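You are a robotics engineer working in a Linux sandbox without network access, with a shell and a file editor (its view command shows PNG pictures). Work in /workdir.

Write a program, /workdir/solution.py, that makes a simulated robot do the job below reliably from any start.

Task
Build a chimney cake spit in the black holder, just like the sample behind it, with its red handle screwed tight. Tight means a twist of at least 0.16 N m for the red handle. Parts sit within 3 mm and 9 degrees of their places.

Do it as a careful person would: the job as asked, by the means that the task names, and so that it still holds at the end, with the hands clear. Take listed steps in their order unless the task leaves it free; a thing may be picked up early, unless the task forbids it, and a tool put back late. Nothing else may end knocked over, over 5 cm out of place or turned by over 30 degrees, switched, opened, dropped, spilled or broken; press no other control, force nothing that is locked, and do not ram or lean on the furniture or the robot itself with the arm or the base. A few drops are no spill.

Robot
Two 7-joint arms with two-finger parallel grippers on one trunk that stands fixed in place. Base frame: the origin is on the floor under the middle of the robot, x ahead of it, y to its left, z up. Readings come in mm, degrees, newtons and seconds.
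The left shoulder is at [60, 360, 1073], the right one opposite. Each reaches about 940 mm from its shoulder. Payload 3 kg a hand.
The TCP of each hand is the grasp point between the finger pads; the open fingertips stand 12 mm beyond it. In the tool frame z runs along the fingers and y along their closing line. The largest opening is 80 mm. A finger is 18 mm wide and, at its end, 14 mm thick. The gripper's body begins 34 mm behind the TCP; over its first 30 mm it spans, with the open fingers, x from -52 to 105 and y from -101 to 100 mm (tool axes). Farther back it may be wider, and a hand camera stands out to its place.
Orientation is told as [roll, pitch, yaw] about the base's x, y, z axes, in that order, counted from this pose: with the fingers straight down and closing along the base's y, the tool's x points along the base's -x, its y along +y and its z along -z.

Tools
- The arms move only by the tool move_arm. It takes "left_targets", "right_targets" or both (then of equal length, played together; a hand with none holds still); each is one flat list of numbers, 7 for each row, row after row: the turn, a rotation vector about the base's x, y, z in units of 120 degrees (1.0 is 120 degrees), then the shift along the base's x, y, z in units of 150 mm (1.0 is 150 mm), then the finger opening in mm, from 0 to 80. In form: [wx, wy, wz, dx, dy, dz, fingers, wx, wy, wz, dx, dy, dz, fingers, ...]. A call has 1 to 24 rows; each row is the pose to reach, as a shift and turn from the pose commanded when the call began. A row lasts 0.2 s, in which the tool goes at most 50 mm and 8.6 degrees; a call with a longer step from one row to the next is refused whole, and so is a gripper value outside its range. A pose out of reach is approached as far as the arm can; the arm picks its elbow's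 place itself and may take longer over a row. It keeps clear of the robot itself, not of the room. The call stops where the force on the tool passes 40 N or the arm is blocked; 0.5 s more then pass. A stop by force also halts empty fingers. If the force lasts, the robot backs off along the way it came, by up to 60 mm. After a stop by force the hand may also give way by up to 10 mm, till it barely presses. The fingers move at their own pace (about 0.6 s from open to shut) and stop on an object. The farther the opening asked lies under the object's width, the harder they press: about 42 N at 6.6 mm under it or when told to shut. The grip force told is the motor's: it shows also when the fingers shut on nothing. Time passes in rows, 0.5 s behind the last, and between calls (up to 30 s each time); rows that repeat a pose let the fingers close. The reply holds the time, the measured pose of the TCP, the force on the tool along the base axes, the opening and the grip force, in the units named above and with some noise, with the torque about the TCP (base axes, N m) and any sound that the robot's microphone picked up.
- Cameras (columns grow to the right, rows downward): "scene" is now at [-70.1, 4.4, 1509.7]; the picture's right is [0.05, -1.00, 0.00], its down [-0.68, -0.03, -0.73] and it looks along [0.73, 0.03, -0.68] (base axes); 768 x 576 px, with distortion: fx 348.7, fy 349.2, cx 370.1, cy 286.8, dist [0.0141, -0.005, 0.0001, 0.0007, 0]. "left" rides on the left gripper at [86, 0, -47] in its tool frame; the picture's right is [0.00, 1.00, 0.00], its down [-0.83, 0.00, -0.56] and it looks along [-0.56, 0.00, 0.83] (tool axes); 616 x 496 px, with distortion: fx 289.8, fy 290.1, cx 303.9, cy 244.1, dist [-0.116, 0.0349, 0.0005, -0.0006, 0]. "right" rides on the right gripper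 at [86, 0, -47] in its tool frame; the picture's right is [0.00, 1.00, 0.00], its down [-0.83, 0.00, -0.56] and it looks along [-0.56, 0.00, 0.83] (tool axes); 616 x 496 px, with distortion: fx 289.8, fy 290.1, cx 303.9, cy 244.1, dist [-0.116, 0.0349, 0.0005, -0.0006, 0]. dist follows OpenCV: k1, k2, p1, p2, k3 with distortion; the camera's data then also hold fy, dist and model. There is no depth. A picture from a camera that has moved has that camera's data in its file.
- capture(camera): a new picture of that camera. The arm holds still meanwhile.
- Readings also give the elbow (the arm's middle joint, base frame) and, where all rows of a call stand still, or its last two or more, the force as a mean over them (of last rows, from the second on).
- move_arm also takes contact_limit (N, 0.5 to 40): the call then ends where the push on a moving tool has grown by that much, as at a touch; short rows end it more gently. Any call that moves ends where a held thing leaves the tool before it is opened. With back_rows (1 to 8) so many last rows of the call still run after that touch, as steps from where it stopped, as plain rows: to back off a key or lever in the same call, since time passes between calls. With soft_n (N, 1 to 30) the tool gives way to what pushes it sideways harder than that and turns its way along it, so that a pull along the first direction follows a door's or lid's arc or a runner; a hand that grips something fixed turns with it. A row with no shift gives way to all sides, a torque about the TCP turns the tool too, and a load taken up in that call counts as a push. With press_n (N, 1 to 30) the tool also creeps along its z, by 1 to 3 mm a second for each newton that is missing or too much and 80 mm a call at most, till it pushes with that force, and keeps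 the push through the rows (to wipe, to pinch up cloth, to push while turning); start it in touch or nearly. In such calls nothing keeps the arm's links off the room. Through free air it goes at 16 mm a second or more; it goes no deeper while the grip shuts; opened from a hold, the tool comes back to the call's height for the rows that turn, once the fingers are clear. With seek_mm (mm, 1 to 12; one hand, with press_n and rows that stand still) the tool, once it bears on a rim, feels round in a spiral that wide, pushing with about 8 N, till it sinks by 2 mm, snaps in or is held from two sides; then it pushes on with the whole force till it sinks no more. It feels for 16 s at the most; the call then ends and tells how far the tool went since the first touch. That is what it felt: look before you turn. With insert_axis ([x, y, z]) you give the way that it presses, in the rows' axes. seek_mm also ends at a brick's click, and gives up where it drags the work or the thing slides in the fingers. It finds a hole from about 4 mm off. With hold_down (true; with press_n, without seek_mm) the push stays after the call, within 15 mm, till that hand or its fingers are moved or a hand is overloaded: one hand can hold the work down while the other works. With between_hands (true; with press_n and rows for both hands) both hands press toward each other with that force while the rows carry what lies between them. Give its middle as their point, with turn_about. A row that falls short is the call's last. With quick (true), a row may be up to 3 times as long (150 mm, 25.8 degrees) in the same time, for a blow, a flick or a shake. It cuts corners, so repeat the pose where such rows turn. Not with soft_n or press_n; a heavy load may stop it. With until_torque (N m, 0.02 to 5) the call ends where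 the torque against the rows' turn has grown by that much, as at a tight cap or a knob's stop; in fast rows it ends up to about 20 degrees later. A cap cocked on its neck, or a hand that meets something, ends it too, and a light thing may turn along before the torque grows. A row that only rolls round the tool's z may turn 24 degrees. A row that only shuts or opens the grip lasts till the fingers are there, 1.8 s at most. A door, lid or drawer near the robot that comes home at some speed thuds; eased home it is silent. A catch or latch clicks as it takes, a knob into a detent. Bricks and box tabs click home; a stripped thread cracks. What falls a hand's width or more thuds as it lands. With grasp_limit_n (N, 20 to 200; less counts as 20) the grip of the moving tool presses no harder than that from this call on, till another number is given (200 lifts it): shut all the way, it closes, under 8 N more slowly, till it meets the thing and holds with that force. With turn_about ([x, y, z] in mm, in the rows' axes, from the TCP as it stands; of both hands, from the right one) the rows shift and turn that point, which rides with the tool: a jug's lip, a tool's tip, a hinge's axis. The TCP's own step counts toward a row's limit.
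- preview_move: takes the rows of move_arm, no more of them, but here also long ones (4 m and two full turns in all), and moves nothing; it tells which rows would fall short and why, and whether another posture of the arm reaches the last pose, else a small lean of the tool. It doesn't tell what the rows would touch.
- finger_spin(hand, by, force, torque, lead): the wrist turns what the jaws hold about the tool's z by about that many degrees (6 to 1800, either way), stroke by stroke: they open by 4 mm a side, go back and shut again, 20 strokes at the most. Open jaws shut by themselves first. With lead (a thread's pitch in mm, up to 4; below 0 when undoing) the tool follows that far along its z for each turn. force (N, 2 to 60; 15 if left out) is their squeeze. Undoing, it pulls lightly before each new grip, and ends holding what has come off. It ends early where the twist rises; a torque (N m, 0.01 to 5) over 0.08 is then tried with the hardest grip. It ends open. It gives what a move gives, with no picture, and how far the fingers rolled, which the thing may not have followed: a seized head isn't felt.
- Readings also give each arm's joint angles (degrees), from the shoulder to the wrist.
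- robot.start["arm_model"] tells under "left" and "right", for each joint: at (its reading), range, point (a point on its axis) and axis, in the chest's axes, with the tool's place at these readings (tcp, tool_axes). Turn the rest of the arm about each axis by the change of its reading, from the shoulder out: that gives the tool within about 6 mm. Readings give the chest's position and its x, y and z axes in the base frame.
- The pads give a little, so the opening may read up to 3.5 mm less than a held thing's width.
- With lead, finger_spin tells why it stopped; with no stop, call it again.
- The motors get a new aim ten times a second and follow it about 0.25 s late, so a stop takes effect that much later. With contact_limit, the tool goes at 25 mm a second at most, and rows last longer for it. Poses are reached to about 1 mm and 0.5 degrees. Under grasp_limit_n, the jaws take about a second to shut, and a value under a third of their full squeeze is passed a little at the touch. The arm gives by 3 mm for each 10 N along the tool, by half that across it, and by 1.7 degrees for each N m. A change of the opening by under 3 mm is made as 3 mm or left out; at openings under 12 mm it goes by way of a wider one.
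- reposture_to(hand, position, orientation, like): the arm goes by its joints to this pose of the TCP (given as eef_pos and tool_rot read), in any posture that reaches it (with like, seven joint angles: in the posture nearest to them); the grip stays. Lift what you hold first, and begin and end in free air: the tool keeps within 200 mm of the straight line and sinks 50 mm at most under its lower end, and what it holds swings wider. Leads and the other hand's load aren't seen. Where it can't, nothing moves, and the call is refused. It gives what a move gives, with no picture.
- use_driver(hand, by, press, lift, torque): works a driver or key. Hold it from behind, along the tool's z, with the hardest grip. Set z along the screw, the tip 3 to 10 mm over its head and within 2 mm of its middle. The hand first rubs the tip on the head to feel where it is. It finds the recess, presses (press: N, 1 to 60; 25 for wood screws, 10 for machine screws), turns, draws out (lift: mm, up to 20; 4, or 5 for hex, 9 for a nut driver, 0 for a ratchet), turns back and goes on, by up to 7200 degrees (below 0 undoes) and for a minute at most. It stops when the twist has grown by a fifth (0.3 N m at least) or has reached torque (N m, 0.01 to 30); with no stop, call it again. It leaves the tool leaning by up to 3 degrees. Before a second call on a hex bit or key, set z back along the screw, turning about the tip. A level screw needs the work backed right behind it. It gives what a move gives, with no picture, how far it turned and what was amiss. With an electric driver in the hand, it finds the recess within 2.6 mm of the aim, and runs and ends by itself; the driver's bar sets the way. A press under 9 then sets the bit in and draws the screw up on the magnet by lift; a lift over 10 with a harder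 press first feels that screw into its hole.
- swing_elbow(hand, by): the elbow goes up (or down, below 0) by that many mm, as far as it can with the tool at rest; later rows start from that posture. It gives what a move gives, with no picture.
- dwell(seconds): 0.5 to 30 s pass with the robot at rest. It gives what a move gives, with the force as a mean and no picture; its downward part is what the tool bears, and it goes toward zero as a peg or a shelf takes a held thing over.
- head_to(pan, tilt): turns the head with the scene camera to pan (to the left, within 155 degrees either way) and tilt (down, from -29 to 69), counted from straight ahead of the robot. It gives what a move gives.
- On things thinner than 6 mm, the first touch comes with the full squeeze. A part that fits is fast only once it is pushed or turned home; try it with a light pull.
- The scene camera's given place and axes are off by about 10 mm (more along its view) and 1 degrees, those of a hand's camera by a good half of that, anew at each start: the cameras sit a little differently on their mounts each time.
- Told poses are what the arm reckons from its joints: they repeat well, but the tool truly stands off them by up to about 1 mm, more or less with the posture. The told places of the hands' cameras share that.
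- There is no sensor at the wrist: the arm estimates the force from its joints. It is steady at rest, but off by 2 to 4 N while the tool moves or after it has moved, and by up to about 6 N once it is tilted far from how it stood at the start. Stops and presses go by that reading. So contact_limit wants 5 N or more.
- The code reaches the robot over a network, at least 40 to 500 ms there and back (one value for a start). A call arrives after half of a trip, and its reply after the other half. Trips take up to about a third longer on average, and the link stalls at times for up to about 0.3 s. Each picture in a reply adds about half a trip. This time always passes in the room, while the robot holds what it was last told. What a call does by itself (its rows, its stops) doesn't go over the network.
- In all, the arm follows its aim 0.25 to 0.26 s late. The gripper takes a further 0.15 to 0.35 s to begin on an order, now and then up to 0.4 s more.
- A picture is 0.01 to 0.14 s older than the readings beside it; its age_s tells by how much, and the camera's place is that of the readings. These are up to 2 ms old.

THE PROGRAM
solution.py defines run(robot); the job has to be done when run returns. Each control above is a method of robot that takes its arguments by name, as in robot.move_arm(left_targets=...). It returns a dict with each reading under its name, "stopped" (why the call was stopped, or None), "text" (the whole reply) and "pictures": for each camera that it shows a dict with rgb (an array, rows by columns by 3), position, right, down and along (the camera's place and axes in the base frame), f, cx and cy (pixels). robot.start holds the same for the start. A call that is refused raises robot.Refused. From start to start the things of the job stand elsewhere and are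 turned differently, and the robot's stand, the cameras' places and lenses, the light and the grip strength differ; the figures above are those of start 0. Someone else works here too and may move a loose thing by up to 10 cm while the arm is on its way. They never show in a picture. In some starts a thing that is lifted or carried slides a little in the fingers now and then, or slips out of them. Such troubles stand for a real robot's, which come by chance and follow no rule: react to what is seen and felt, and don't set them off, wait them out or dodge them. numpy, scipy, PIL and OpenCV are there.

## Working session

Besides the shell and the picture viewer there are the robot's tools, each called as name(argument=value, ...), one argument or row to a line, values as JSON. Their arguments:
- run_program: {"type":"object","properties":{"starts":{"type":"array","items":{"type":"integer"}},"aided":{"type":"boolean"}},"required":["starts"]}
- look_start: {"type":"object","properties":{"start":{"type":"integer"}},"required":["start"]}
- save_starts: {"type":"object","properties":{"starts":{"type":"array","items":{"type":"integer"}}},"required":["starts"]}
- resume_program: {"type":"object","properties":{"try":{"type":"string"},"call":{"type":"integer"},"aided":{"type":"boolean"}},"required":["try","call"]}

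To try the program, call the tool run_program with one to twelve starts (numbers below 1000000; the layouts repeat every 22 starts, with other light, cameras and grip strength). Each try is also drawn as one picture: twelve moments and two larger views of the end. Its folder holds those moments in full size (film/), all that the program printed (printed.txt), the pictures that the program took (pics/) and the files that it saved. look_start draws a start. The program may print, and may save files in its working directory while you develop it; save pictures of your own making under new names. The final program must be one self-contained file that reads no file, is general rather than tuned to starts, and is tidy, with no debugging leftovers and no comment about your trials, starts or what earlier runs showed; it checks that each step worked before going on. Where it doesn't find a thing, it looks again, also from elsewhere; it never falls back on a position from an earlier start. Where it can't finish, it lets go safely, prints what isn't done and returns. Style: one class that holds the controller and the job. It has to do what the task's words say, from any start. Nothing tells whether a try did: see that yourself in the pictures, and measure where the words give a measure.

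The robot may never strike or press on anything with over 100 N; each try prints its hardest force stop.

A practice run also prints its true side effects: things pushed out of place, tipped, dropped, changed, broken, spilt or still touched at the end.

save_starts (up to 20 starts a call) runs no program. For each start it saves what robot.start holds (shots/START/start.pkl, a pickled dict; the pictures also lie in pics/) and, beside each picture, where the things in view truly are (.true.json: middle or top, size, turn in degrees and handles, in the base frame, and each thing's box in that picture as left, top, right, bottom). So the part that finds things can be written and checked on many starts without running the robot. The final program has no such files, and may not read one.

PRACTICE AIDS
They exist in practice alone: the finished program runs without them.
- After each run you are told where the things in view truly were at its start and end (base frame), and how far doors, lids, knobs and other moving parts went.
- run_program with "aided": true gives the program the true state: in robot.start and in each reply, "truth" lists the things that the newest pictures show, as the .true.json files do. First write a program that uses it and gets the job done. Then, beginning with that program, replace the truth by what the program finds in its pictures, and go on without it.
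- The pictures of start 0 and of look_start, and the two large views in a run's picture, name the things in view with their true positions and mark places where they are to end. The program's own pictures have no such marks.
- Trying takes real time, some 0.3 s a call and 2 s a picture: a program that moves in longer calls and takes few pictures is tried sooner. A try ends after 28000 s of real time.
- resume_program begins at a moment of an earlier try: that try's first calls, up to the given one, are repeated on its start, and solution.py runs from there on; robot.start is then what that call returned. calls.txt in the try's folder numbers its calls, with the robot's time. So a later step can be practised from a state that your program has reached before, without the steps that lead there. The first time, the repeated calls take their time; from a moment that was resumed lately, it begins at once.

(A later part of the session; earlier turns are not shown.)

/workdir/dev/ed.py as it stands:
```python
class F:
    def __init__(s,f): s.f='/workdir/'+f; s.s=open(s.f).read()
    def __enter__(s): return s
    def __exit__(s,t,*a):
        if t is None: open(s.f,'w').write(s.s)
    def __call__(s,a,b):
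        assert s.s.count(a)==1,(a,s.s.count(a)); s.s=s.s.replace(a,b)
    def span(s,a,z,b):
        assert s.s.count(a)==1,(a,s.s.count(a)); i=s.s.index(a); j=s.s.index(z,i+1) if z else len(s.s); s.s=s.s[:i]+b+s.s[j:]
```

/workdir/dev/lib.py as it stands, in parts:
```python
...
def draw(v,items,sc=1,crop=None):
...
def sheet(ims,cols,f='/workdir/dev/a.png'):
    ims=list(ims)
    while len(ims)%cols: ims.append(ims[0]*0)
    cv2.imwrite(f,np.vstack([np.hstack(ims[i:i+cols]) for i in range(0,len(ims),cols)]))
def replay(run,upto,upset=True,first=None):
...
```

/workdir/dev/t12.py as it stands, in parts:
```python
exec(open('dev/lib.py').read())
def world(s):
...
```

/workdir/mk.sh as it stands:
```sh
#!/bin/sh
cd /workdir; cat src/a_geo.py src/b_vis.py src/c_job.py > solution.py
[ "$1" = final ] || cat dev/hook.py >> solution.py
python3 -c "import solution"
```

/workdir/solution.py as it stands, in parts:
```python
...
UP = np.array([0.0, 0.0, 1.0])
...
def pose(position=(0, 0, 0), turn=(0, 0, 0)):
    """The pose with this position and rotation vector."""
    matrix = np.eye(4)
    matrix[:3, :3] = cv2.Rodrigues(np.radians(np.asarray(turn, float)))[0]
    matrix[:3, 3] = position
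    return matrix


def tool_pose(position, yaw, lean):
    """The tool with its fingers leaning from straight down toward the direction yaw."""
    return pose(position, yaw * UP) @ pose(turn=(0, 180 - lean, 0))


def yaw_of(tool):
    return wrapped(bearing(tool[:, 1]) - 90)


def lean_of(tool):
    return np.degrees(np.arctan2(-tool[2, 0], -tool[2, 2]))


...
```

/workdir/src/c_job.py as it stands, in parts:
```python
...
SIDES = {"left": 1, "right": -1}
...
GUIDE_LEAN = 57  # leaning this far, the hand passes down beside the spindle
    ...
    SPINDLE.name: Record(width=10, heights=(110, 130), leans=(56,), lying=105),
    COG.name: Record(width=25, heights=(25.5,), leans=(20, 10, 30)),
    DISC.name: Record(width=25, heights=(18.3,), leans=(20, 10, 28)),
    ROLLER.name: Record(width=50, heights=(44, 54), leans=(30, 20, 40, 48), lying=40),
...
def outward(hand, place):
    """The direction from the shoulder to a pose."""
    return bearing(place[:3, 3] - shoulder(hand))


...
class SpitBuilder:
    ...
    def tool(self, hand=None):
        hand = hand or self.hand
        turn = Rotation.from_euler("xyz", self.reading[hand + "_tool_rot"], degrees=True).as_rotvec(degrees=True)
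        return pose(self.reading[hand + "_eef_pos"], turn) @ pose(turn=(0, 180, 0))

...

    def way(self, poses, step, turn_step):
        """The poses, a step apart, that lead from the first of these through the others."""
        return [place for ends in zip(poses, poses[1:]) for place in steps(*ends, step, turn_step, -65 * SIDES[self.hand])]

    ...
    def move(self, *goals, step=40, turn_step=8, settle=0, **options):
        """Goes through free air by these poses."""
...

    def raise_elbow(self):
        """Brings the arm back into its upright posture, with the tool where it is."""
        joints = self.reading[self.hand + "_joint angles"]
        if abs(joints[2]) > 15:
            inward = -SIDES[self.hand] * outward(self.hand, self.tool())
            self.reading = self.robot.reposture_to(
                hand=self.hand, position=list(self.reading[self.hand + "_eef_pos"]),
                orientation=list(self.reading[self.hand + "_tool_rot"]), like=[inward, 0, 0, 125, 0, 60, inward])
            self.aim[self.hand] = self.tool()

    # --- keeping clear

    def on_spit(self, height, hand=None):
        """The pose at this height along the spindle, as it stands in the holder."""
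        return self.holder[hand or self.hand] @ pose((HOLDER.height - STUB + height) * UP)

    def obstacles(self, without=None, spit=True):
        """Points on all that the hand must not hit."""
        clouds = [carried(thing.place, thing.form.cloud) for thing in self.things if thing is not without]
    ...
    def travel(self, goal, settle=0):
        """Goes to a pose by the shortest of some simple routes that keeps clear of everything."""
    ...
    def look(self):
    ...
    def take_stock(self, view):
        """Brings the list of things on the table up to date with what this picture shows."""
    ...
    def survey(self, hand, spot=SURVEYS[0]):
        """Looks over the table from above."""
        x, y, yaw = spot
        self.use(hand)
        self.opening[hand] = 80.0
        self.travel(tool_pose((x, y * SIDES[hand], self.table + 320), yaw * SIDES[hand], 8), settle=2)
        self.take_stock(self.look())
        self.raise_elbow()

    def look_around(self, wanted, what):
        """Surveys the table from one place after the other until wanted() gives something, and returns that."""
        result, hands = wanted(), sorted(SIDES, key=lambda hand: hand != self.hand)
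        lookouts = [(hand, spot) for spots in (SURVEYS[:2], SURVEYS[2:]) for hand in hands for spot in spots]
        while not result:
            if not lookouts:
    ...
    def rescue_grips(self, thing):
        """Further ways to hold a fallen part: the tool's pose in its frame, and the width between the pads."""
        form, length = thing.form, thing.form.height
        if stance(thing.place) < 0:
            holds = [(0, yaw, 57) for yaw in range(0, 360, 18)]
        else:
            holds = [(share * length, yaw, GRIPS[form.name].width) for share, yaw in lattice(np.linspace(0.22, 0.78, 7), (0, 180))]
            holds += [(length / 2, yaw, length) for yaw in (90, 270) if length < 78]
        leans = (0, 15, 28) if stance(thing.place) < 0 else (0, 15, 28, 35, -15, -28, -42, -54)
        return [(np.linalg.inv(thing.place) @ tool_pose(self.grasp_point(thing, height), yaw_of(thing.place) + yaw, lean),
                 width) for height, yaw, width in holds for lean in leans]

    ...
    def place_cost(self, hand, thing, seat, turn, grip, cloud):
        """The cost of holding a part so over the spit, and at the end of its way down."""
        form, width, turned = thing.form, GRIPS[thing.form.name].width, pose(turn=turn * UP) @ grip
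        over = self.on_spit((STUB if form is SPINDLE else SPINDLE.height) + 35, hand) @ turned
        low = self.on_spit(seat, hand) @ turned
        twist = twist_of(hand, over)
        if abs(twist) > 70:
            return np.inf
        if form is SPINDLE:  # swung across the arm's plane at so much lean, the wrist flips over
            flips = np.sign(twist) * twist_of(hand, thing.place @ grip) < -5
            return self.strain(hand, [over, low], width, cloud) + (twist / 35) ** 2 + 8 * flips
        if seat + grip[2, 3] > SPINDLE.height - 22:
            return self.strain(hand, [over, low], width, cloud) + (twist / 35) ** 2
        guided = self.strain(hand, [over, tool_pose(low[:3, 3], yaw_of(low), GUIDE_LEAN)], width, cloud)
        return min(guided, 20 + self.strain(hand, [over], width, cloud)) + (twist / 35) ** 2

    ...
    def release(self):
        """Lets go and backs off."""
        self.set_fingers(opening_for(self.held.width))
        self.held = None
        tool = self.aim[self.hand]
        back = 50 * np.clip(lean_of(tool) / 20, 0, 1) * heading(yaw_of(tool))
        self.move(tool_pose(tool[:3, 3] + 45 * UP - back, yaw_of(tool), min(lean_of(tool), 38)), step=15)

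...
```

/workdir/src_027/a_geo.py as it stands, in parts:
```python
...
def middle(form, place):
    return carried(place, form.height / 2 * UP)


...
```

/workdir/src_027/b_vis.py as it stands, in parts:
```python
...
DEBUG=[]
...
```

```bash
cd /workdir && python3 - <<'E'
exec(open('dev/ed.py').read())
with F('src/c_job.py') as f:
    f.span('    def raise_elbow(self):','    # --- keeping clear','''    def reposture(self, goal):
        """Goes to a pose in free air by the joints, so that the arm ends with its elbow up and its wrist straight."""
        inward = -SIDES[self.hand] * outward(self.hand, goal)
        angles = Rotation.from_matrix((goal @ pose(turn=(0, 180, 0)))[:3, :3]).as_euler("xyz", degrees=True)
        self.reading = self.robot.reposture_to(hand=self.hand, position=goal[:3, 3].tolist(),
                                               orientation=angles.tolist(), like=[inward, 0, 0, 125, 0, 60, inward])
        self.aim[self.hand] = self.tool()

''')
    f('''    def way(self, poses''','''    def elbow_is_out(self):
        return abs(self.reading[self.hand + "_joint angles"][2]) > 15

    def wrist_is_flipped(self):
        return abs(self.reading[self.hand + "_joint angles"][4]) > 110

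    def way(self, poses''')
    f('''        self.opening[hand] = 80.0
        self.travel(tool_pose((x, y * SIDES[hand], self.table + 320), yaw * SIDES[hand], 8), settle=2)
        self.take_stock(self.look())
        self.raise_elbow()
''','''        self.opening[hand] = 80.0
        if self.wrist_is_flipped():
            clear = (500, 250 * SIDES[hand], self.table + 340)
            self.travel(tool_pose(clear, yaw_of(self.aim[hand]), GUIDE_LEAN))
            self.reposture(tool_pose(clear, 0, 0))
        self.travel(tool_pose((x, y * SIDES[hand], self.table + 320), yaw * SIDES[hand], 8), settle=2)
        self.take_stock(self.look())
        if self.elbow_is_out():
            self.reposture(self.tool())
''')
    f('''        self.move(tool_pose(tool[:3, 3] + 45 * UP - back, yaw_of(tool), min(lean_of(tool), 38)), step=15)''',
      '''        lean = lean_of(tool) if self.wrist_is_flipped() else min(lean_of(tool), 38)
        self.move(tool_pose(tool[:3, 3] + 45 * UP - back, yaw_of(tool), lean), step=15)''')
    f('leans=(20, 10, 30)),','leans=(20, 10, 30, 37)),')
    f('leans=(20, 10, 28)),','leans=(20, 10, 28, 33)),')
    f('-15, -28, -42, -54)','-15, -28, -42)')
E
./mk.sh && sed -i 's/8 \* flips/0 * flips/' solution.py && grep -n "flips" solution.py
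```

```text
1011:        if form is SPINDLE:  # swung across the arm's plane at so much lean, the wrist flips over
1012:            flips = np.sign(twist) * twist_of(hand, thing.place @ grip) < -5
1013:            return self.strain(hand, [over, low], width, cloud) + (twist / 35) ** 2 + 0 * flips
```

run_program(
  starts=[29,38,27,24,25,36,37,40],
  aided=true,
)

```text
start 29: the program ran to its end; ended at 547 s after 261 calls; force stops 0; side effects: none; picture: runs/028_start29/film.png
truly, at the start (base frame, mm): square spindle middle [824.0, -181.0, 852.0], turned -109.0 degrees; brass cog middle [641.0, 60.0, 749.0], turned -85.0 degrees; wooden roller middle [776.0, 126.0, 771.0], turned -71.0 degrees; guard disc middle [654.0, -89.0, 747.0], turned -29.0 degrees; wooden roller middle [883.0, 257.0, 771.0], turned -93.0 degrees; guard disc middle [705.0, 243.0, 747.0], turned -131.0 degrees; red handle middle [730.0, -183.0, 777.0], turned -92.0 degrees; spindle block middle [824.0, -181.0, 755.0], turned -109.0 degrees
truly, at the end (base frame, mm): square spindle middle [770.0, 0.0, 856.0], turned 178.0 degrees; brass cog middle [770.0, 0.0, 788.0], turned -92.0 degrees; wooden roller middle [770.0, 0.0, 828.0], turned -93.0 degrees; guard disc middle [770.0, 0.0, 942.0], turned 3.0 degrees; wooden roller middle [770.0, 0.0, 904.0], turned -92.0 degrees; guard disc middle [770.0, 0.0, 866.0], turned 179.0 degrees; red handle middle [770.0, 0.0, 987.0], turned -47.0 degrees

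clock 547.2 feels 32

start 38: the program ran to its end; ended at 499 s after 245 calls; force stops 0; side effects: none; picture: runs/028_start38/film.png
truly, at the start (base frame, mm): square spindle middle [811.0, -175.0, 852.0], turned -62.0 degrees; brass cog middle [626.0, 87.0, 749.0], turned -36.0 degrees; wooden roller middle [777.0, 132.0, 771.0], turned -90.0 degrees; guard disc middle [690.0, -54.0, 747.0], turned -65.0 degrees; wooden roller middle [849.0, 170.0, 771.0], turned -103.0 degrees; guard disc middle [714.0, 227.0, 747.0], turned -81.0 degrees; red handle middle [826.0, -296.0, 777.0], turned -92.0 degrees
truly, at the end (base frame, mm): square spindle middle [770.0, 0.0, 856.0], turned -91.0 degrees; brass cog middle [770.0, -1.0, 788.0], turned -1.0 degrees; wooden roller middle [770.0, 0.0, 828.0], turned -91.0 degrees; guard disc middle [771.0, -1.0, 942.0], turned -91.0 degrees; wooden roller middle [771.0, 0.0, 904.0], turned -91.0 degrees; guard disc middle [770.0, -1.0, 866.0], turned -91.0 degrees; red handle middle [770.0, 0.0, 987.0], turned -111.0 degrees

clock 499.4 feels 32

start 27: the program ran to its end; ended at 1024 s after 382 calls; force stops 0; side effects: none; picture: runs/028_start27/film.png
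truly, at the start (base frame, mm): square spindle middle [815.0, -220.0, 852.0], turned -76.0 degrees; brass cog middle [732.0, 130.0, 749.0], turned -78.0 degrees; wooden roller middle [844.0, 138.0, 771.0], turned -44.0 degrees; guard disc middle [614.0, -84.0, 747.0], turned -67.0 degrees; wooden roller middle [850.0, 280.0, 771.0], turned -117.0 degrees; guard disc middle [713.0, 259.0, 747.0], turned -108.0 degrees; red handle middle [717.0, -199.0, 777.0], turned -74.0 degrees; spindle block middle [815.0, -220.0, 755.0], turned -76.0 degrees
truly, at the end (base frame, mm): square spindle middle [830.0, -147.0, 771.0], turned -160.0 degrees; brass cog middle [732.0, 130.0, 749.0], turned -78.0 degrees; wooden roller middle [844.0, 138.0, 771.0], turned -44.0 degrees; guard disc middle [614.0, -84.0, 747.0], turned -67.0 degrees; wooden roller middle [850.0, 280.0, 771.0], turned -117.0 degrees; guard disc middle [713.0, 259.0, 747.0], turned -108.0 degrees; red handle middle [717.0, -199.0, 777.0], turned -74.0 degrees; spindle block middle [792.0, -104.0, 755.0], turned -58.0 degrees
106.0 slid 0.52 0.72 0.76 slide [25.2 -0. 18. ] [-0. 0. -0.] squa at [769.8 -0.2 781.2] err [-2.8 -0.7 6.7] yaw -0 tilt 0/3 NOM [-3.4 -0.9 37.8] yaw -0 tilt 0/3
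536.1 ERROR the square spindle did not go on in install:square spindle put_on>engage
629.8 fallen plan right cost 7.2 [ 535.3 -227.8 759.3] y90 l37 turn 0
633.1 take failed square spindle [-294.6 -78.3 -20.5] yaw -20 tilt 93/77
662.9 fallen plan right cost 7.1 [ 535.5 -226.2 759.3] y90 l37 turn 0
684.5 take failed square spindle [-294.5 -76.8 -20.5] yaw -20 tilt 93/77
713.2 fallen plan right cost 7.1 [ 535.4 -226.8 759.3] y90 l37 turn 0
727.6 take failed square spindle [-294.6 -77.3 -20.5] yaw -20 tilt 93/77
...
1017.1 ERROR no square spindle is to be seen within reach in install:square spindle pick
1023.5 GAVE UP [('squar', [830.0, -147.0, 771.0], 77)]
clock 1023.5 feels 69

start 24: the program ran to its end; ended at 496 s after 204 calls; force stops 0; side effects: none; picture: runs/028_start24/film.png
truly, at the start (base frame, mm): square spindle middle [914.0, -185.0, 852.0], turned -113.0 degrees; brass cog middle [671.0, 90.0, 749.0], turned -62.0 degrees; wooden roller middle [809.0, 108.0, 771.0], turned -56.0 degrees; guard disc middle [721.0, -208.0, 747.0], turned -49.0 degrees; wooden roller middle [792.0, 209.0, 771.0], turned -85.0 degrees; guard disc middle [601.0, 205.0, 747.0], turned -98.0 degrees; red handle middle [603.0, -166.0, 777.0], turned -120.0 degrees; spindle block middle [914.0, -185.0, 755.0], turned -113.0 degrees
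truly, at the end (base frame, mm): square spindle middle [770.0, 0.0, 856.0], turned -91.0 degrees; brass cog middle [770.0, 0.0, 788.0], turned -95.0 degrees; wooden roller middle [902.0, 137.0, 765.0], turned 137.0 degrees; guard disc middle [721.0, -208.0, 747.0], turned -49.0 degrees; wooden roller middle [770.0, -1.0, 828.0], turned -92.0 degrees; guard disc middle [770.0, 0.0, 866.0], turned -92.0 degrees; red handle middle [603.0, -166.0, 777.0], turned -120.0 degrees; spindle block middle [914.0, -184.0, 755.0], turned -113.0 degrees
151.7 heard: thud
151.7 ERROR the held thing left the tool in install:brass cog put_on>engage>travel
305.0 heard: thud
305.0 ERROR the held thing left the tool in install:guard disc put_on>engage>travel
392.2 heard: thud
392.2 ERROR the held thing left the tool in install:wooden roller put_on>engage>travel
489.5 ERROR no wooden roller is to be seen within reach in install:wooden roller pick
495.5 GAVE UP [('woode', [902.0, 137.0, 765.0], 90)]
clock 495.5 feels 23

start 25: the program ran to its end; ended at 704 s after 316 calls; force stops 0; side effects: none; picture: runs/028_start25/film.png
truly, at the start (base frame, mm): square spindle middle [895.0, -130.0, 852.0], turned -119.0 degrees; brass cog middle [633.0, 85.0, 749.0], turned -99.0 degrees; wooden roller middle [823.0, 136.0, 771.0], turned -43.0 degrees; guard disc middle [755.0, -139.0, 747.0], turned -87.0 degrees; wooden roller middle [851.0, 234.0, 771.0], turned -150.0 degrees; guard disc middle [651.0, 227.0, 747.0], turned -81.0 degrees; red handle middle [718.0, -276.0, 777.0], turned -101.0 degrees
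truly, at the end (base frame, mm): square spindle middle [770.0, 0.0, 856.0], turned 179.0 degrees; brass cog middle [770.0, -1.0, 788.0], turned -91.0 degrees; wooden roller middle [770.0, 0.0, 828.0], turned -2.0 degrees; guard disc middle [770.0, 0.0, 942.0], turned -95.0 degrees; wooden roller middle [770.0, -1.0, 904.0], turned 179.0 degrees; guard disc middle [770.0, 0.0, 866.0], turned -92.0 degrees; red handle middle [770.0, 0.0, 987.0], turned -92.0 degrees
159.1 take failed brass cog [18.9 50.2 -0.5] yaw 3 tilt 0/0
235.5 heard: thud
235.5 ERROR the held thing left the tool in install:wooden roller put_on>engage>travel
326.6 ERROR the held thing left the tool in install:guard disc pick>take
393.3 fallen plan left cost 8.2 [782.8 309.4 764.5] y-98 l34 turn 0
clock 704.3 feels 41

start 36: the program ran to its end; ended at 737 s after 356 calls; force stops 0; side effects: none; picture: runs/028_start36/film.png
truly, at the start (base frame, mm): square spindle middle [835.0, -232.0, 852.0], turned -98.0 degrees; brass cog middle [602.0, 104.0, 749.0], turned -64.0 degrees; wooden roller middle [739.0, 190.0, 771.0], turned -67.0 degrees; guard disc middle [711.0, -207.0, 747.0], turned -47.0 degrees; wooden roller middle [837.0, 299.0, 771.0], turned -106.0 degrees; guard disc middle [654.0, 264.0, 747.0], turned -113.0 degrees; red handle middle [681.0, -292.0, 777.0], turned -109.0 degrees; spindle block middle [835.0, -232.0, 755.0], turned -98.0 degrees
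truly, at the end (base frame, mm): square spindle middle [770.0, -1.0, 856.0], turned -92.0 degrees; brass cog middle [770.0, 0.0, 788.0], turned -92.0 degrees; wooden roller middle [770.0, -1.0, 904.0], turned -93.0 degrees; guard disc middle [770.0, -1.0, 942.0], turned 2.0 degrees; wooden roller middle [770.0, 0.0, 828.0], turned -92.0 degrees; guard disc middle [770.0, 0.0, 866.0], turned -92.0 degrees; red handle middle [770.0, -1.0, 987.0], turned -73.0 degrees
194.9 heard: thud
194.9 ERROR the held thing left the tool in install:wooden roller put_on>engage>travel
312.7 fallen plan_rescue left cost 7.7 [643.4 176.9 764.5] y-48 l35 turn 0
324.6 take failed wooden roller [ 2.4 3.9 -0.5] yaw 0 tilt 90/90
324.6 fallen plan_rescue left cost 7.7 [640.7 172.8 764.5] y-48 l35 turn 0
336.8 take failed wooden roller [-1.3 0.8 -0.5] yaw -0 tilt 90/90
336.8 fallen plan_rescue left cost 7.7 [640.9 172.4 764.5] y-48 l35 turn 0
348.9 take failed wooden roller [-1.1 0.4 -0.5] yaw 1 tilt 90/90
...
414.0 fallen plan left cost 7.6 [618.3 393. 764.5] y90 l34 turn 0
568.0 ERROR the held thing left the tool in install:red handle put_on>engage>travel
clock 737.3 feels 47

start 37: the program ran to its end; ended at 573 s after 270 calls; force stops 0; side effects: none; picture: runs/028_start37/film.png
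truly, at the start (base frame, mm): square spindle middle [826.0, -132.0, 852.0], turned -108.0 degrees; brass cog middle [615.0, 82.0, 749.0], turned -39.0 degrees; wooden roller middle [733.0, 105.0, 771.0], turned -61.0 degrees; guard disc middle [628.0, -112.0, 747.0], turned -88.0 degrees; wooden roller middle [884.0, 281.0, 771.0], turned -122.0 degrees; guard disc middle [720.0, 222.0, 747.0], turned -66.0 degrees; red handle middle [690.0, -187.0, 777.0], turned -102.0 degrees; spindle block middle [826.0, -132.0, 755.0], turned -108.0 degrees
truly, at the end (base frame, mm): square spindle middle [770.0, 0.0, 856.0], turned -89.0 degrees; brass cog middle [770.0, 0.0, 788.0], turned 1.0 degrees; wooden roller middle [770.0, 0.0, 828.0], turned -88.0 degrees; guard disc middle [770.0, 0.0, 942.0], turned -85.0 degrees; wooden roller middle [770.0, 0.0, 904.0], turned -179.0 degrees; guard disc middle [770.0, 0.0, 866.0], turned -90.0 degrees; red handle middle [770.0, 0.0, 987.0], turned -72.0 degrees
131.3 ERROR the held thing left the tool in install:brass cog pick>take
317.3 ERROR the held thing left the tool in install:wooden roller put_on>engage>travel
406.0 slid 0.18 0.59 0.63 slide [1.1 0. 4. ] [-0. 0. -0.] guar at [770.8 1.2 995.6] err [0.8 0.3 1.6] yaw -1 tilt 0/1 NOM [0.5 0.4 5.7] yaw -1 tilt 0/1
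clock 572.9 feels 34

start 40: the program ran to its end; ended at 552 s after 269 calls; force stops 0; side effects: none; picture: runs/028_start40/film.png
truly, at the start (base frame, mm): square spindle middle [863.0, -152.0, 852.0], turned -119.0 degrees; brass cog middle [651.0, 141.0, 749.0], turned -92.0 degrees; wooden roller middle [742.0, 102.0, 771.0], turned -68.0 degrees; guard disc middle [665.0, -125.0, 747.0], turned -26.0 degrees; wooden roller middle [861.0, 311.0, 771.0], turned -130.0 degrees; guard disc middle [709.0, 294.0, 747.0], turned -82.0 degrees; red handle middle [716.0, -335.0, 777.0], turned -70.0 degrees
truly, at the end (base frame, mm): square spindle middle [770.0, -1.0, 856.0], turned 179.0 degrees; brass cog middle [770.0, 0.0, 788.0], turned -90.0 degrees; wooden roller middle [770.0, -1.0, 828.0], turned -1.0 degrees; guard disc middle [770.0, -1.0, 942.0], turned -3.0 degrees; wooden roller middle [770.0, -1.0, 904.0], turned 179.0 degrees; guard disc middle [770.0, -1.0, 866.0], turned -91.0 degrees; red handle middle [770.0, -1.0, 987.0], turned -54.0 degrees

clock 551.6 feels 32
```

```bash
cd /workdir && sed -n 45,100p runs/028_start27/log.txt | cut -c1-230; grep -n "slide" runs/028_start27/log.txt | cut -c1-200 | sed -n '4,60p' | awk 'NR%4==0'
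```

```text
  86.6  pick left square spindle 0
  86.6   plan left square spindle 0
  86.6     -> right cost 10.0 [ 812.1 -217.   876.3] y-75 l56 turn 90
  86.6   take left rec
  86.6    travel left [ 440.   470.  1071.3] y0 l0
  89.0    travel right [ 792.  -139.6  906.3] y-75 l28
  92.9    close_look right square spindle
  92.9     pic 14 [ 28  55  -8  61 -22  71 107]
  92.9       stock hold[770   0] spit[1045    0] bloc[ 815 -220] spin[ 815 -220] hand[ 715 -201] roll[842 139] roll[847 280] cog[730 131] disc[613 -83] disc[712 260]
  92.9      -> squa at [ 814.9 -219.6  746.3] err [-0.1  0.4  1.8] yaw 0 tilt 0/0
  96.7    grasp right square spindle rec
  96.7     feel right [ 814.9 -219.6  876.3] y-76 l56
  99.2       -> feel 0.00
 100.6      -> grasp True
 102.6     -> took square spindle 
 102.6  put_on right 0
 102.6   engage right 25 0.90
 102.6    travel right [770.4  -0.6 941.6] y0 l56
 106.0    sense_grip right
 106.0     pic 15 [ 44  43 -24  88 -80  11 108]
 106.0    !! slid 0.52 0.72 0.76 slide [25.2 -0.  18. ] [-0.  0. -0.] squa at [769.8  -0.2 781.2] err [-2.8 -0.7  6.7] yaw -0 tilt 0/3 NOM  [-3.4 -0.9 37.8] yaw -0 tilt 0/3
 108.9    feel right [769.6  -0.6 940.6] y0 l56
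 111.5     stop stopped in row 6 (right hand): the force on the tool changed by as much as was asked; the commanded pose now lies on the [769.1  -0.8 942.4] y-0 l56 [-1.1, 1.9, 4.1] [-0.05, 0.15, -0.24]
 111.5      -> feel 1.80
 113.5    sense_grip right
 113.5     pic 16 [ 44  40 -23  90 -76  12 103]
 113.5      -> 0.74 0.74 0.78 slide [0. 0. 0.] [ 0. -0. -0.] squa at [769.8  -0.5 811.3] err [-3.   0.1  7.8] yaw -0 tilt 0/4 NOM  [-3.   0.1  7.8] yaw -0 tilt 0/4
 117.1    feel right [768.7  -0.6 940.6] y0 l56
 119.1      -> feel 0.00
 123.9    feel right [768.7  -0.6 931.6] y0 l56
 126.0     stop stopped in row 6 (right hand): the force on the tool changed by as much as was asked; the commanded pose now lies on the [768.5  -0.1 942.2] y0 l56 [-0.4, 1.5, 5.4] [-0.21, 0.33, -0.3]
 126.0      -> feel 10.61
 127.8    sense_grip right
 127.8     pic 17 [ 44  40 -23  90 -77  12 103]
 127.8      -> 0.74 0.74 0.77 slide [0. 0. 0.] [ 0. -0. -0.] squa at [770.   -0.3 806.4] err [-2.8 -0.1  6.9] yaw 0 tilt 0/4 NOM  [-2.8 -0.1  6.9] yaw 0 tilt 0/4
 131.3    feel right [770.5  -0.6 940.6] y0 l56
 133.4      -> feel 0.00
 138.2    feel right [770.5  -0.6 931.6] y0 l56
 140.2     stop stopped in row 6 (right hand): the force on the tool changed by as much as was asked; the commanded pose now lies on the [770.5  -1.  942.2] y0 l56 [-0.3, 2.2, 2.5] [-0.18, 0.21, -0.42]
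 140.2      -> feel 10.60
 142.0    sense_grip right
 142.0     pic 18 [ 43  40 -23  90 -76  12 102]
 142.0      -> 0.73 0.72 0.76 slide [0. 0. 0.] [ 0. -0. -0.] squa at [769.7  -0.8 805.9] err [-2.6  0.2  7.4] yaw 0 tilt 0/3 NOM  [-2.6  0.2  7.4] yaw 0 tilt 0/3
 145.1    feel right [769.6  -1.5 940.6] y0 l56
 147.1      -> feel 0.00
 148.7    feel right [769.6  -1.5 931.6] y0 l56
 150.5     stop stopped in row 5 (right hand): the force on the tool changed by as much as was asked; the commanded pose now lies on the [768.8  -1.5 942.1] y0 l56 [-0.6, 1.7, 5.5] [-0.12, 0.29, -0.26]
 150.5      -> feel 10.50
 152.3    sense_grip right
 152.3     pic 19 [ 44  40 -23  90 -76  12 102]
 152.3      -> 0.72 0.72 0.76 slide [0. 0. 0.] [ 0. -0. -0.] squa at [768.8  -1.3 806.5] err [-2.5 -0.3  7. ] yaw 0 tilt 0/3 NOM  [-2.5 -0.3  7. ] yaw 0 tilt 0/3
 155.4    feel right [769.6   0.3 940.6] y0 l56
 157.5      -> feel 0.00
 162.3    feel right [769.6   0.3 931.6] y0 l56
 164.2     stop stopped in row 5 (right hand): the force on the tool changed by as much as was asked; the commanded pose now lies on the [769.4   0.5 942.2] y-0 l56 [-1.7, 2.9, 4.8] [-0.03, 0.29, -0.41]
 164.2      -> feel 10.60
111: 180.0      -> 0.73 0.73 0.76 slide [0. 0. 0.] [ 0. -0. -0.] squa at [767.3  -0.6 805.9] err [-2.6 -0.3  6.4] yaw -0 tilt 1/3 NOM  [-2.6 -0.3  6.4] yaw -0 tilt 1/3
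143: 225.6      -> 0.73 0.74 0.79 slide [0. 0. 0.] [ 0. -0. -0.] squa at [770.7  -1.2 805.8] err [-2.8 -0.3  7.3] yaw 0 tilt 0/3 NOM  [-2.8 -0.3  7.3] yaw 0 tilt 0/3
175: 280.6      -> 0.75 0.75 0.79 slide [0. 0. 0.] [ 0. -0. -0.] squa at [774.5  -2.  806.3] err [-3.  -0.2  6.8] yaw -0 tilt 0/4 NOM  [-3.  -0.2  6.8] yaw -0 tilt 0/4
207: 335.6      -> 0.77 0.77 0.78 slide [0. 0. 0.] [ 0. -0. -0.] squa at [772.   -1.4 806.2] err [-2.4 -0.5  6.7] yaw 0 tilt 1/4 NOM  [-2.4 -0.5  6.7] yaw 0 tilt 1/4
239: 390.4      -> 0.76 0.77 0.79 slide [0. 0. 0.] [ 0. -0. -0.] squa at [769.1  -0.2 806.3] err [-2.3 -0.2  6.8] yaw 0 tilt 0/3 NOM  [-2.3 -0.2  6.8] yaw 0 tilt 0/3
271: 444.8      -> 0.75 0.75 0.78 slide [0. 0. 0.] [ 0. -0. -0.] squa at [774.4  -2.2 806. ] err [-2.6 -0.1  6.5] yaw -0 tilt 0/4 NOM  [-2.6 -0.1  6.5] yaw -0 tilt 0/4
303: 499.8      -> 0.76 0.70 0.76 slide [0. 0. 0.] [ 0. -0. -0.] squa at [771.4  -1.  806.4] err [-3.  -0.3  6.9] yaw 0 tilt 0/3 NOM  [-3.  -0.3  6.9] yaw 0 tilt 0/3
```

View /workdir/runs/028_start27/film.png

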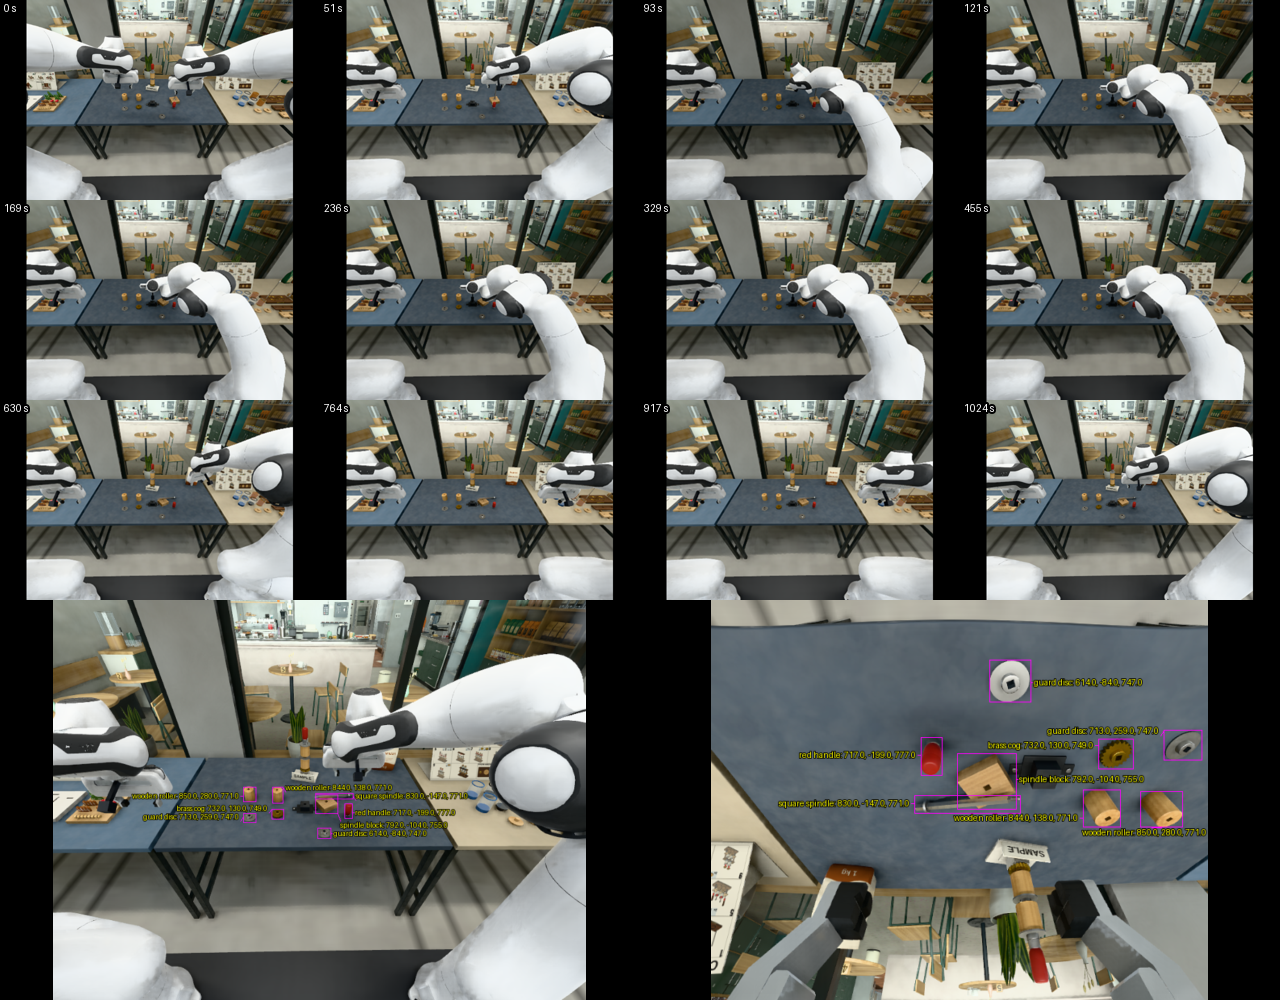

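```bash
cd /workdir && awk '$1>194 && $1<420' runs/028_start36/log.txt | grep -v "travel\|pic " | cut -c1-200 | head -70
```

```text
 194.9     !! heard: thud
 194.9     stop stopped in row 6 (left hand): the held thing left the tool; the commanded pose is now the measured one [724.6 116.2 933.1] y3 l30 [0.6, 2.3, -1.5] [-0.29, -0.16, -0.23]
 194.9 let_go_safely left
 196.1 install left wooden roller 48.00 1
 196.1  survey left left
 201.4     stock hold[770   0] spit[925   8] bloc[ 835 -233] hand[ 681 -292] roll[836 300] roll_[671 202] disc[653 264] disc[ 711 -206]
 201.4  lift_over left wooden roller 48.00
 214.5   not on spit wooden roller None 0.07 0.16666667
 214.5  pick left wooden roller 48.00
 214.5   plan left wooden roller wooden roller 48.00
 214.5     -> left cost 6.0 [836.4 300.2 783.5] y-39 l30 turn 0
 214.5   take left rec
 217.6    close_look left wooden roller
 217.6       stock hold[770   0] spit[925   8] bloc[ 835 -233] hand[ 681 -292] roll[837 299] roll_[671 202] disc[653 264] disc[ 711 -206]
 217.6      -> wood at [837.4 298.5 739.5] err [ 0.4 -0.5 -0.5] yaw -0 tilt 0/0
 220.6    grasp left wooden roller rec
 220.6     feel left [837.4 298.5 783.5] y-36 l30
 223.2       -> feel 0.00
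 225.1      -> grasp True
 226.8     -> took wooden roller 
 226.8  put_on left 48.00
 226.8   engage left 215.00 2.00
 231.7    sense_grip left
 231.7      -> 0.80 0.79 0.79 slide [0. 0. 0.] [-0.  0.  0.] wood at [769.3  -0.  998.4] err [ 0.3  0.  -0.6] yaw -0 tilt 0/0 NOM  [ 0.3  0.  -0.6] yaw -0 tilt 0/0
 234.4    feel left [ 769.8   -0.2 1010.3] y-20 l30
 236.1      -> feel 0.00
 237.5    feel left [ 769.8   -0.2 1001.3] y-20 l30
 239.9      -> feel 0.00
 239.9     -> in wooden roller [0. 0. 0.]
 239.9   pass_taper left 48.00 [0. 0. 0.]
 239.9    feel left [769.8  -0.2 941.5] y-20 l30
 244.5      -> feel 0.00
 244.5   guide_down left 48.00
 247.1    feel left [768.1   0.4 840. ] y-20 l57
 251.8      -> feel 0.00
 251.8   release left
 254.8   -> install False
 254.8 install left wooden roller 48.00 2
 254.8  survey left left
 256.9     stock hold[770   0] spit[925   8] bloc[ 835 -232] hand[ 681 -292] roll_[671 203] disc[653 265] disc[ 712 -206]
 256.9  lift_over left wooden roller 48.00
 264.0    -> seat wooden roller 0.49 0.69 1.0
 264.0   -> install True
 264.0 install left guard disc 110.00 0
 264.0  pick left guard disc 110.00
 264.0   plan left guard disc guard disc 110.00
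 264.0     -> left cost 9.0 [653.  264.6 757.8] y-65 l20 turn 0
 264.0   take left rec
 267.1    close_look left guard disc
 267.1       stock hold[770   0] spit[925   8] bloc[ 835 -232] hand[ 681 -292] roll_[672 201] disc[653 264] disc[ 712 -206]
 267.1      -> guar at [653.3 263.9 739.5] err [-0.7 -0.1 -0.5] yaw 0 tilt 0/0
 272.3    grasp left guard disc rec
 272.3     feel left [653.3 263.9 757.8] y-63 l20
 274.9       -> feel 0.00
 276.5      -> grasp True
 278.3     -> took guard disc 
 278.3  put_on left 110.00
 278.3   engage left 215.00 2.00
 282.8    sense_grip left
 282.8      -> 0.50 0.50 0.50 slide [ 0. -0.  0.] [-0.  0. -0.] guar at [769.8  -0.5 998.8] err [-0.2  0.6 -0.2] yaw 0 tilt 0/0 NOM  [-0.2  0.6 -0.2] yaw 0 tilt 0/0
 285.4    feel left [770.1  -0.4 984.7] y-40 l20
 287.2      -> feel 0.00
 288.6    feel left [770.1  -0.4 975.7] y-40 l20
 291.0      -> feel 0.00
 291.0     -> in guard disc [0. 0. 0.]
 291.0   pass_taper left 110.00 [0. 0. 0.]
 291.0    feel left [770.1  -0.4 941.5] y-40 l20
 294.0      -> feel 0.00
 294.0   guide_down left 110.00
 297.2    feel left [766.2   2.9 875.7] y-40 l57
```

```bash
cd /workdir && awk '$1>385' runs/028_start24/log.txt | grep  "stock\|stop\|travel left .7" | cut -c1-250 | head -8; grep -h "pic" runs/028_start29/log.txt | sed -n 15,19p;  grep -h "pic" runs/028_start38/log.txt | sed -n 15,19p; awk '$1>118 && $1<160' runs/028_start29/log.txt | cut -c1-150
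```

```text
 392.2     stop stopped in row 12 (left hand): the held thing left the tool; the commanded pose is now the measured one [ 791.    59.  1036.8] y-51 l20 [1.0, -2.1, 0.1] [0.07, 0.11, -0.03]
 399.6     stock hold[770   0] spit[954 246] bloc[ 915 -185] hand[ 602 -167] roll_[903 137] disc[ 722 -209]
 406.4   travel left [711.9  29.6 995. ] y-27 l25
 408.2   travel left [705.5  -9.2 995. ] y8 l25
 410.8   travel left [739.4  57.7 995. ] y-62 l25
 417.4      stock hold[770   0] spit[954 246] bloc[ 914 -184] hand[ 602 -167] roll_[902 137] disc[ 722 -209]
 424.5      stock hold[770   0] spit[954 246] bloc[ 914 -184] hand[ 602 -167] roll_[902 136] disc[ 722 -208]
 433.0      stock hold[770   0] spit[954 246] bloc[ 915 -184] hand[ 602 -166] roll_[902 138] disc[ 722 -208]
  84.8  pick left square spindle 0
  91.3     pic 14 [  4  43   0  86  37  45 -92]
 103.4     pic 15 [  51   70  -34   44  165  -30 -120]
 127.6   pic 16 [ 16   3   4 118  -4  51  23]
 133.9   pic 17 [ 18  35   9 104 -12  17   8]
  76.5  pick left square spindle 0
  82.7     pic 14 [  4  32  10 113  17   9 -33]
  94.4     pic 15 [ 43  65  -8  50 122 -33 -96]
 116.8   pic 16 [ 17   3   4 118  -4  51  23]
 122.8   pic 17 [ 19  35   8 104 -12  16   8]
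 118.4   -> install False
 118.4 install right square spindle 0 1
 118.4  survey right right
 118.4   travel right [ 500.  -250.  1080.1] y0 l57
 125.8   travel right [ 610.  -160.  1060.1] y0 l8
 127.6   pic 16 [ 16   3   4 118  -4  51  23]
 127.6     stock hold[770   0] spit[969 115] bloc[ 825 -182] hand[ 729 -183] roll[775 126] roll[881 258] cog[639  60] disc[653 -89] disc[703 244]
 127.6  lift_over right square spindle 0
 127.6   travel right [711.5 -29.8 900.4] y27 l25
 133.9   pic 17 [ 18  35   9 104 -12  17   8]
 133.9    -> seat square spindle -0.73 0.50 1.0
 133.9   -> install True
 133.9 install right brass cog 30.00 0
 133.9  pick right brass cog 30.00
 133.9   plan right brass cog 30.00
 133.9     -> right cost 11.3 [639.1  59.8 765.6] y7 l20 turn 90
 133.9   take right rec
 133.9    travel right [618.8  57.1 882. ] y7 l20
 136.8    close_look right brass cog
 136.8     pic 18 [ 44  33  -7 107 -16  23  45]
 136.8       stock hold[770   0] spit[969 115] bloc[ 825 -182] hand[ 729 -183] roll[777 127] roll[881 258] cog[638  60] disc[654 -90] disc[703 244]
 136.8      -> bras at [640.3  60.4 740.1] err [-0.7  0.4  0.1] yaw 1 tilt 0/0
 141.6    grasp right brass cog rec
 141.6     feel right [640.3  60.4 765.6] y6 l20
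 144.2       -> feel 0.00
 146.0      -> grasp True
 147.8     -> took brass cog 
 147.8  put_on right 30.00
 147.8   engage right 215.00 2.00
 147.8    travel right [ 769.6   -0.2 1024.5] y0 l20
 151.7    sense_grip right
 151.7     pic 19 [32 39 -5 74 -8 50 32]
 151.7      -> 0.45 0.44 0.44 slide [0. 0. 0.] [-0. -0.  0.] bras at [770.3  -0.3 999.2] err [-0.7  0.7  0.2] yaw 1 tilt 0/0 NOM  [-0.7  0.7  0.2] yaw
 154.2    feel right [769.6  -0.2 992.5] y0 l20
 156.0      -> feel 0.00
```

```bash
cd /workdir && awk '$1>312 && $1<420' runs/028_start36/log.txt | grep -v "travel\|stock\|take left\|close_look\|grasp left" | cut -c1-260 | sed 's/the force on the tool changed by as much as was asked; the commanded pose now lies on the//' | head -60
```

```text
 312.7   pic 34 [ 10  31  18 103 -20  24  13]
 312.7    -> seat guard disc 0.82 0.48 1.0
 312.7   -> install True
 312.7 install left wooden roller 124.00 0
 312.7  pick left wooden roller 124.00
 312.7   plan left wooden roller 124.00
 312.7   no plan
 312.7   plan_rescue left wooden roller
 312.7   !! fallen plan_rescue left cost 7.7 [643.4 176.9 764.5] y-48 l35 turn 0
 315.8     pic 35 [-32  37  43 131 -24  -4 -24]
 315.8      -> wood at [664.6 153.3 764.5] err [-0.2  0.3 -0.5] yaw 0 tilt 90/90
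 318.6     feel left [643.8 176.3 764.5] y-48 l35
 321.5      stop stopped in row 10 (left hand):  [644.3 177.3 769.1] y-48 l35 [-2.1, 0.1, 1.3] [-0.12, -0.33, -0.02]
 321.5       -> feel 4.59
 323.3      -> grasp False
 324.6     pic 36 [-32  37  43 130 -25  -4 -24]
 324.6      -> wood at [661.5 149.8 764.5] err [-0.3 -0.2 -0.5] yaw -0 tilt 90/90
 324.6   !! take failed wooden roller  [ 2.4  3.9 -0.5] yaw 0 tilt 90/90
 324.6   plan left wooden roller 124.00
 324.6   no plan
 324.6   plan_rescue left wooden roller
 324.6   !! fallen plan_rescue left cost 7.7 [640.7 172.8 764.5] y-48 l35 turn 0
 328.1     pic 37 [-32  36  42 131 -24  -4 -24]
 328.1      -> wood at [661.3 149.7 764.5] err [-0.4 -0.2 -0.5] yaw -0 tilt 90/90
 330.8     feel left [640.6 172.8 764.5] y-48 l35
 333.6      stop stopped in row 10 (left hand):  [640.3 172.2 768.5] y-48 l35 [-1.4, 0.1, -1.2] [-0.08, -0.22, -0.09]
 333.6       -> feel 3.99
 335.4      -> grasp False
 336.8     pic 38 [-31  36  42 131 -25  -5 -23]
 336.8      -> wood at [661.6 149.3 764.5] err [-1.1  0.4 -0.5] yaw -0 tilt 90/90
 336.8   !! take failed wooden roller  [-1.3  0.8 -0.5] yaw -0 tilt 90/90
 336.8   plan left wooden roller 124.00
 336.8   no plan
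 336.8   plan_rescue left wooden roller
 336.8   !! fallen plan_rescue left cost 7.7 [640.9 172.4 764.5] y-48 l35 turn 0
 340.1     pic 39 [-31  36  42 131 -25  -5 -23]
 340.1      -> wood at [661.6 149.4 764.5] err [-1.1  0.5 -0.5] yaw -0 tilt 90/90
 342.9     feel left [640.9 172.5 764.5] y-48 l35
 345.8      stop stopped in row 10 (left hand):  [641.2 172.3 768.2] y-48 l35 [-1.2, 1.9, 2.2] [-0.21, -0.05, 0.0]
 345.8       -> feel 3.69
 347.6      -> grasp False
 348.9     pic 40 [-31  36  42 131 -26  -5 -23]
 348.9      -> moved None
 348.9   !! take failed wooden roller  [-1.1  0.4 -0.5] yaw 1 tilt 90/90
 348.9   plan left  124.00
 348.9   no plan
 348.9   plan_rescue left 
 348.9   no plan
 348.9   survey left left 610 160 0
 353.6    pic 41 [-13   4  34 118  -6  51  25]
 360.7   plan left wooden roller 124.00
 360.7   no plan
 360.7   plan_rescue left wooden roller
 360.7   !! fallen plan_rescue left cost 7.7 [641.  172.5 764.5] y-48 l35 turn 0
 363.9     pic 42 [-29  35  45 132   3  -5 -48]
 363.9      -> moved None
 363.9   !! take failed wooden roller  [-1.   0.5 -0.5] yaw 1 tilt 90/90
 363.9   plan left  124.00
 363.9   no plan
 363.9   plan_rescue left 
```

```bash
cd /workdir && cat > dev/t13.py <<'E'
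exec(open('dev/lib.py').read())
ims=[]
for i in (39,40,42):
    DEBUG.clear()
    b,v=replay('028_start36',i)
    print(i,[d for d in DEBUG if d[0]=='wooden roller'][-2:], [(t.form.name,middle(t.form,t.place).round()) for t in b.things if t.view is v])
    ims.append(draw(v,[(t.form,t.place) for t in b.things]))
sheet(ims,3)
E
python3 dev/t13.py
```

```text
39 [('wooden roller', [(np.float64(0.17), array([667., 135.])), (np.float64(0.11), array([640., 183.]))]), ('wooden roller', [(np.float64(0.61), array([640., 173.])), (np.float64(0.19), array([691., 135.])), (np.float64(0.12), array([653., 134.]))])] [('wooden roller', array([640., 173., 765.]))]
40 [('wooden roller', [(np.float64(0.21), array([668., 134.])), (np.float64(0.11), array([625., 189.]))]), ('wooden roller', [(np.float64(0.54), array([640., 174.])), (np.float64(0.19), array([692., 135.]))])] []
42 [('wooden roller', [(np.float64(0.16), array([671., 132.])), (np.float64(0.13), array([631., 174.]))]), ('wooden roller', [(np.float64(0.53), array([640., 174.])), (np.float64(0.2), array([691., 135.]))])] []
```

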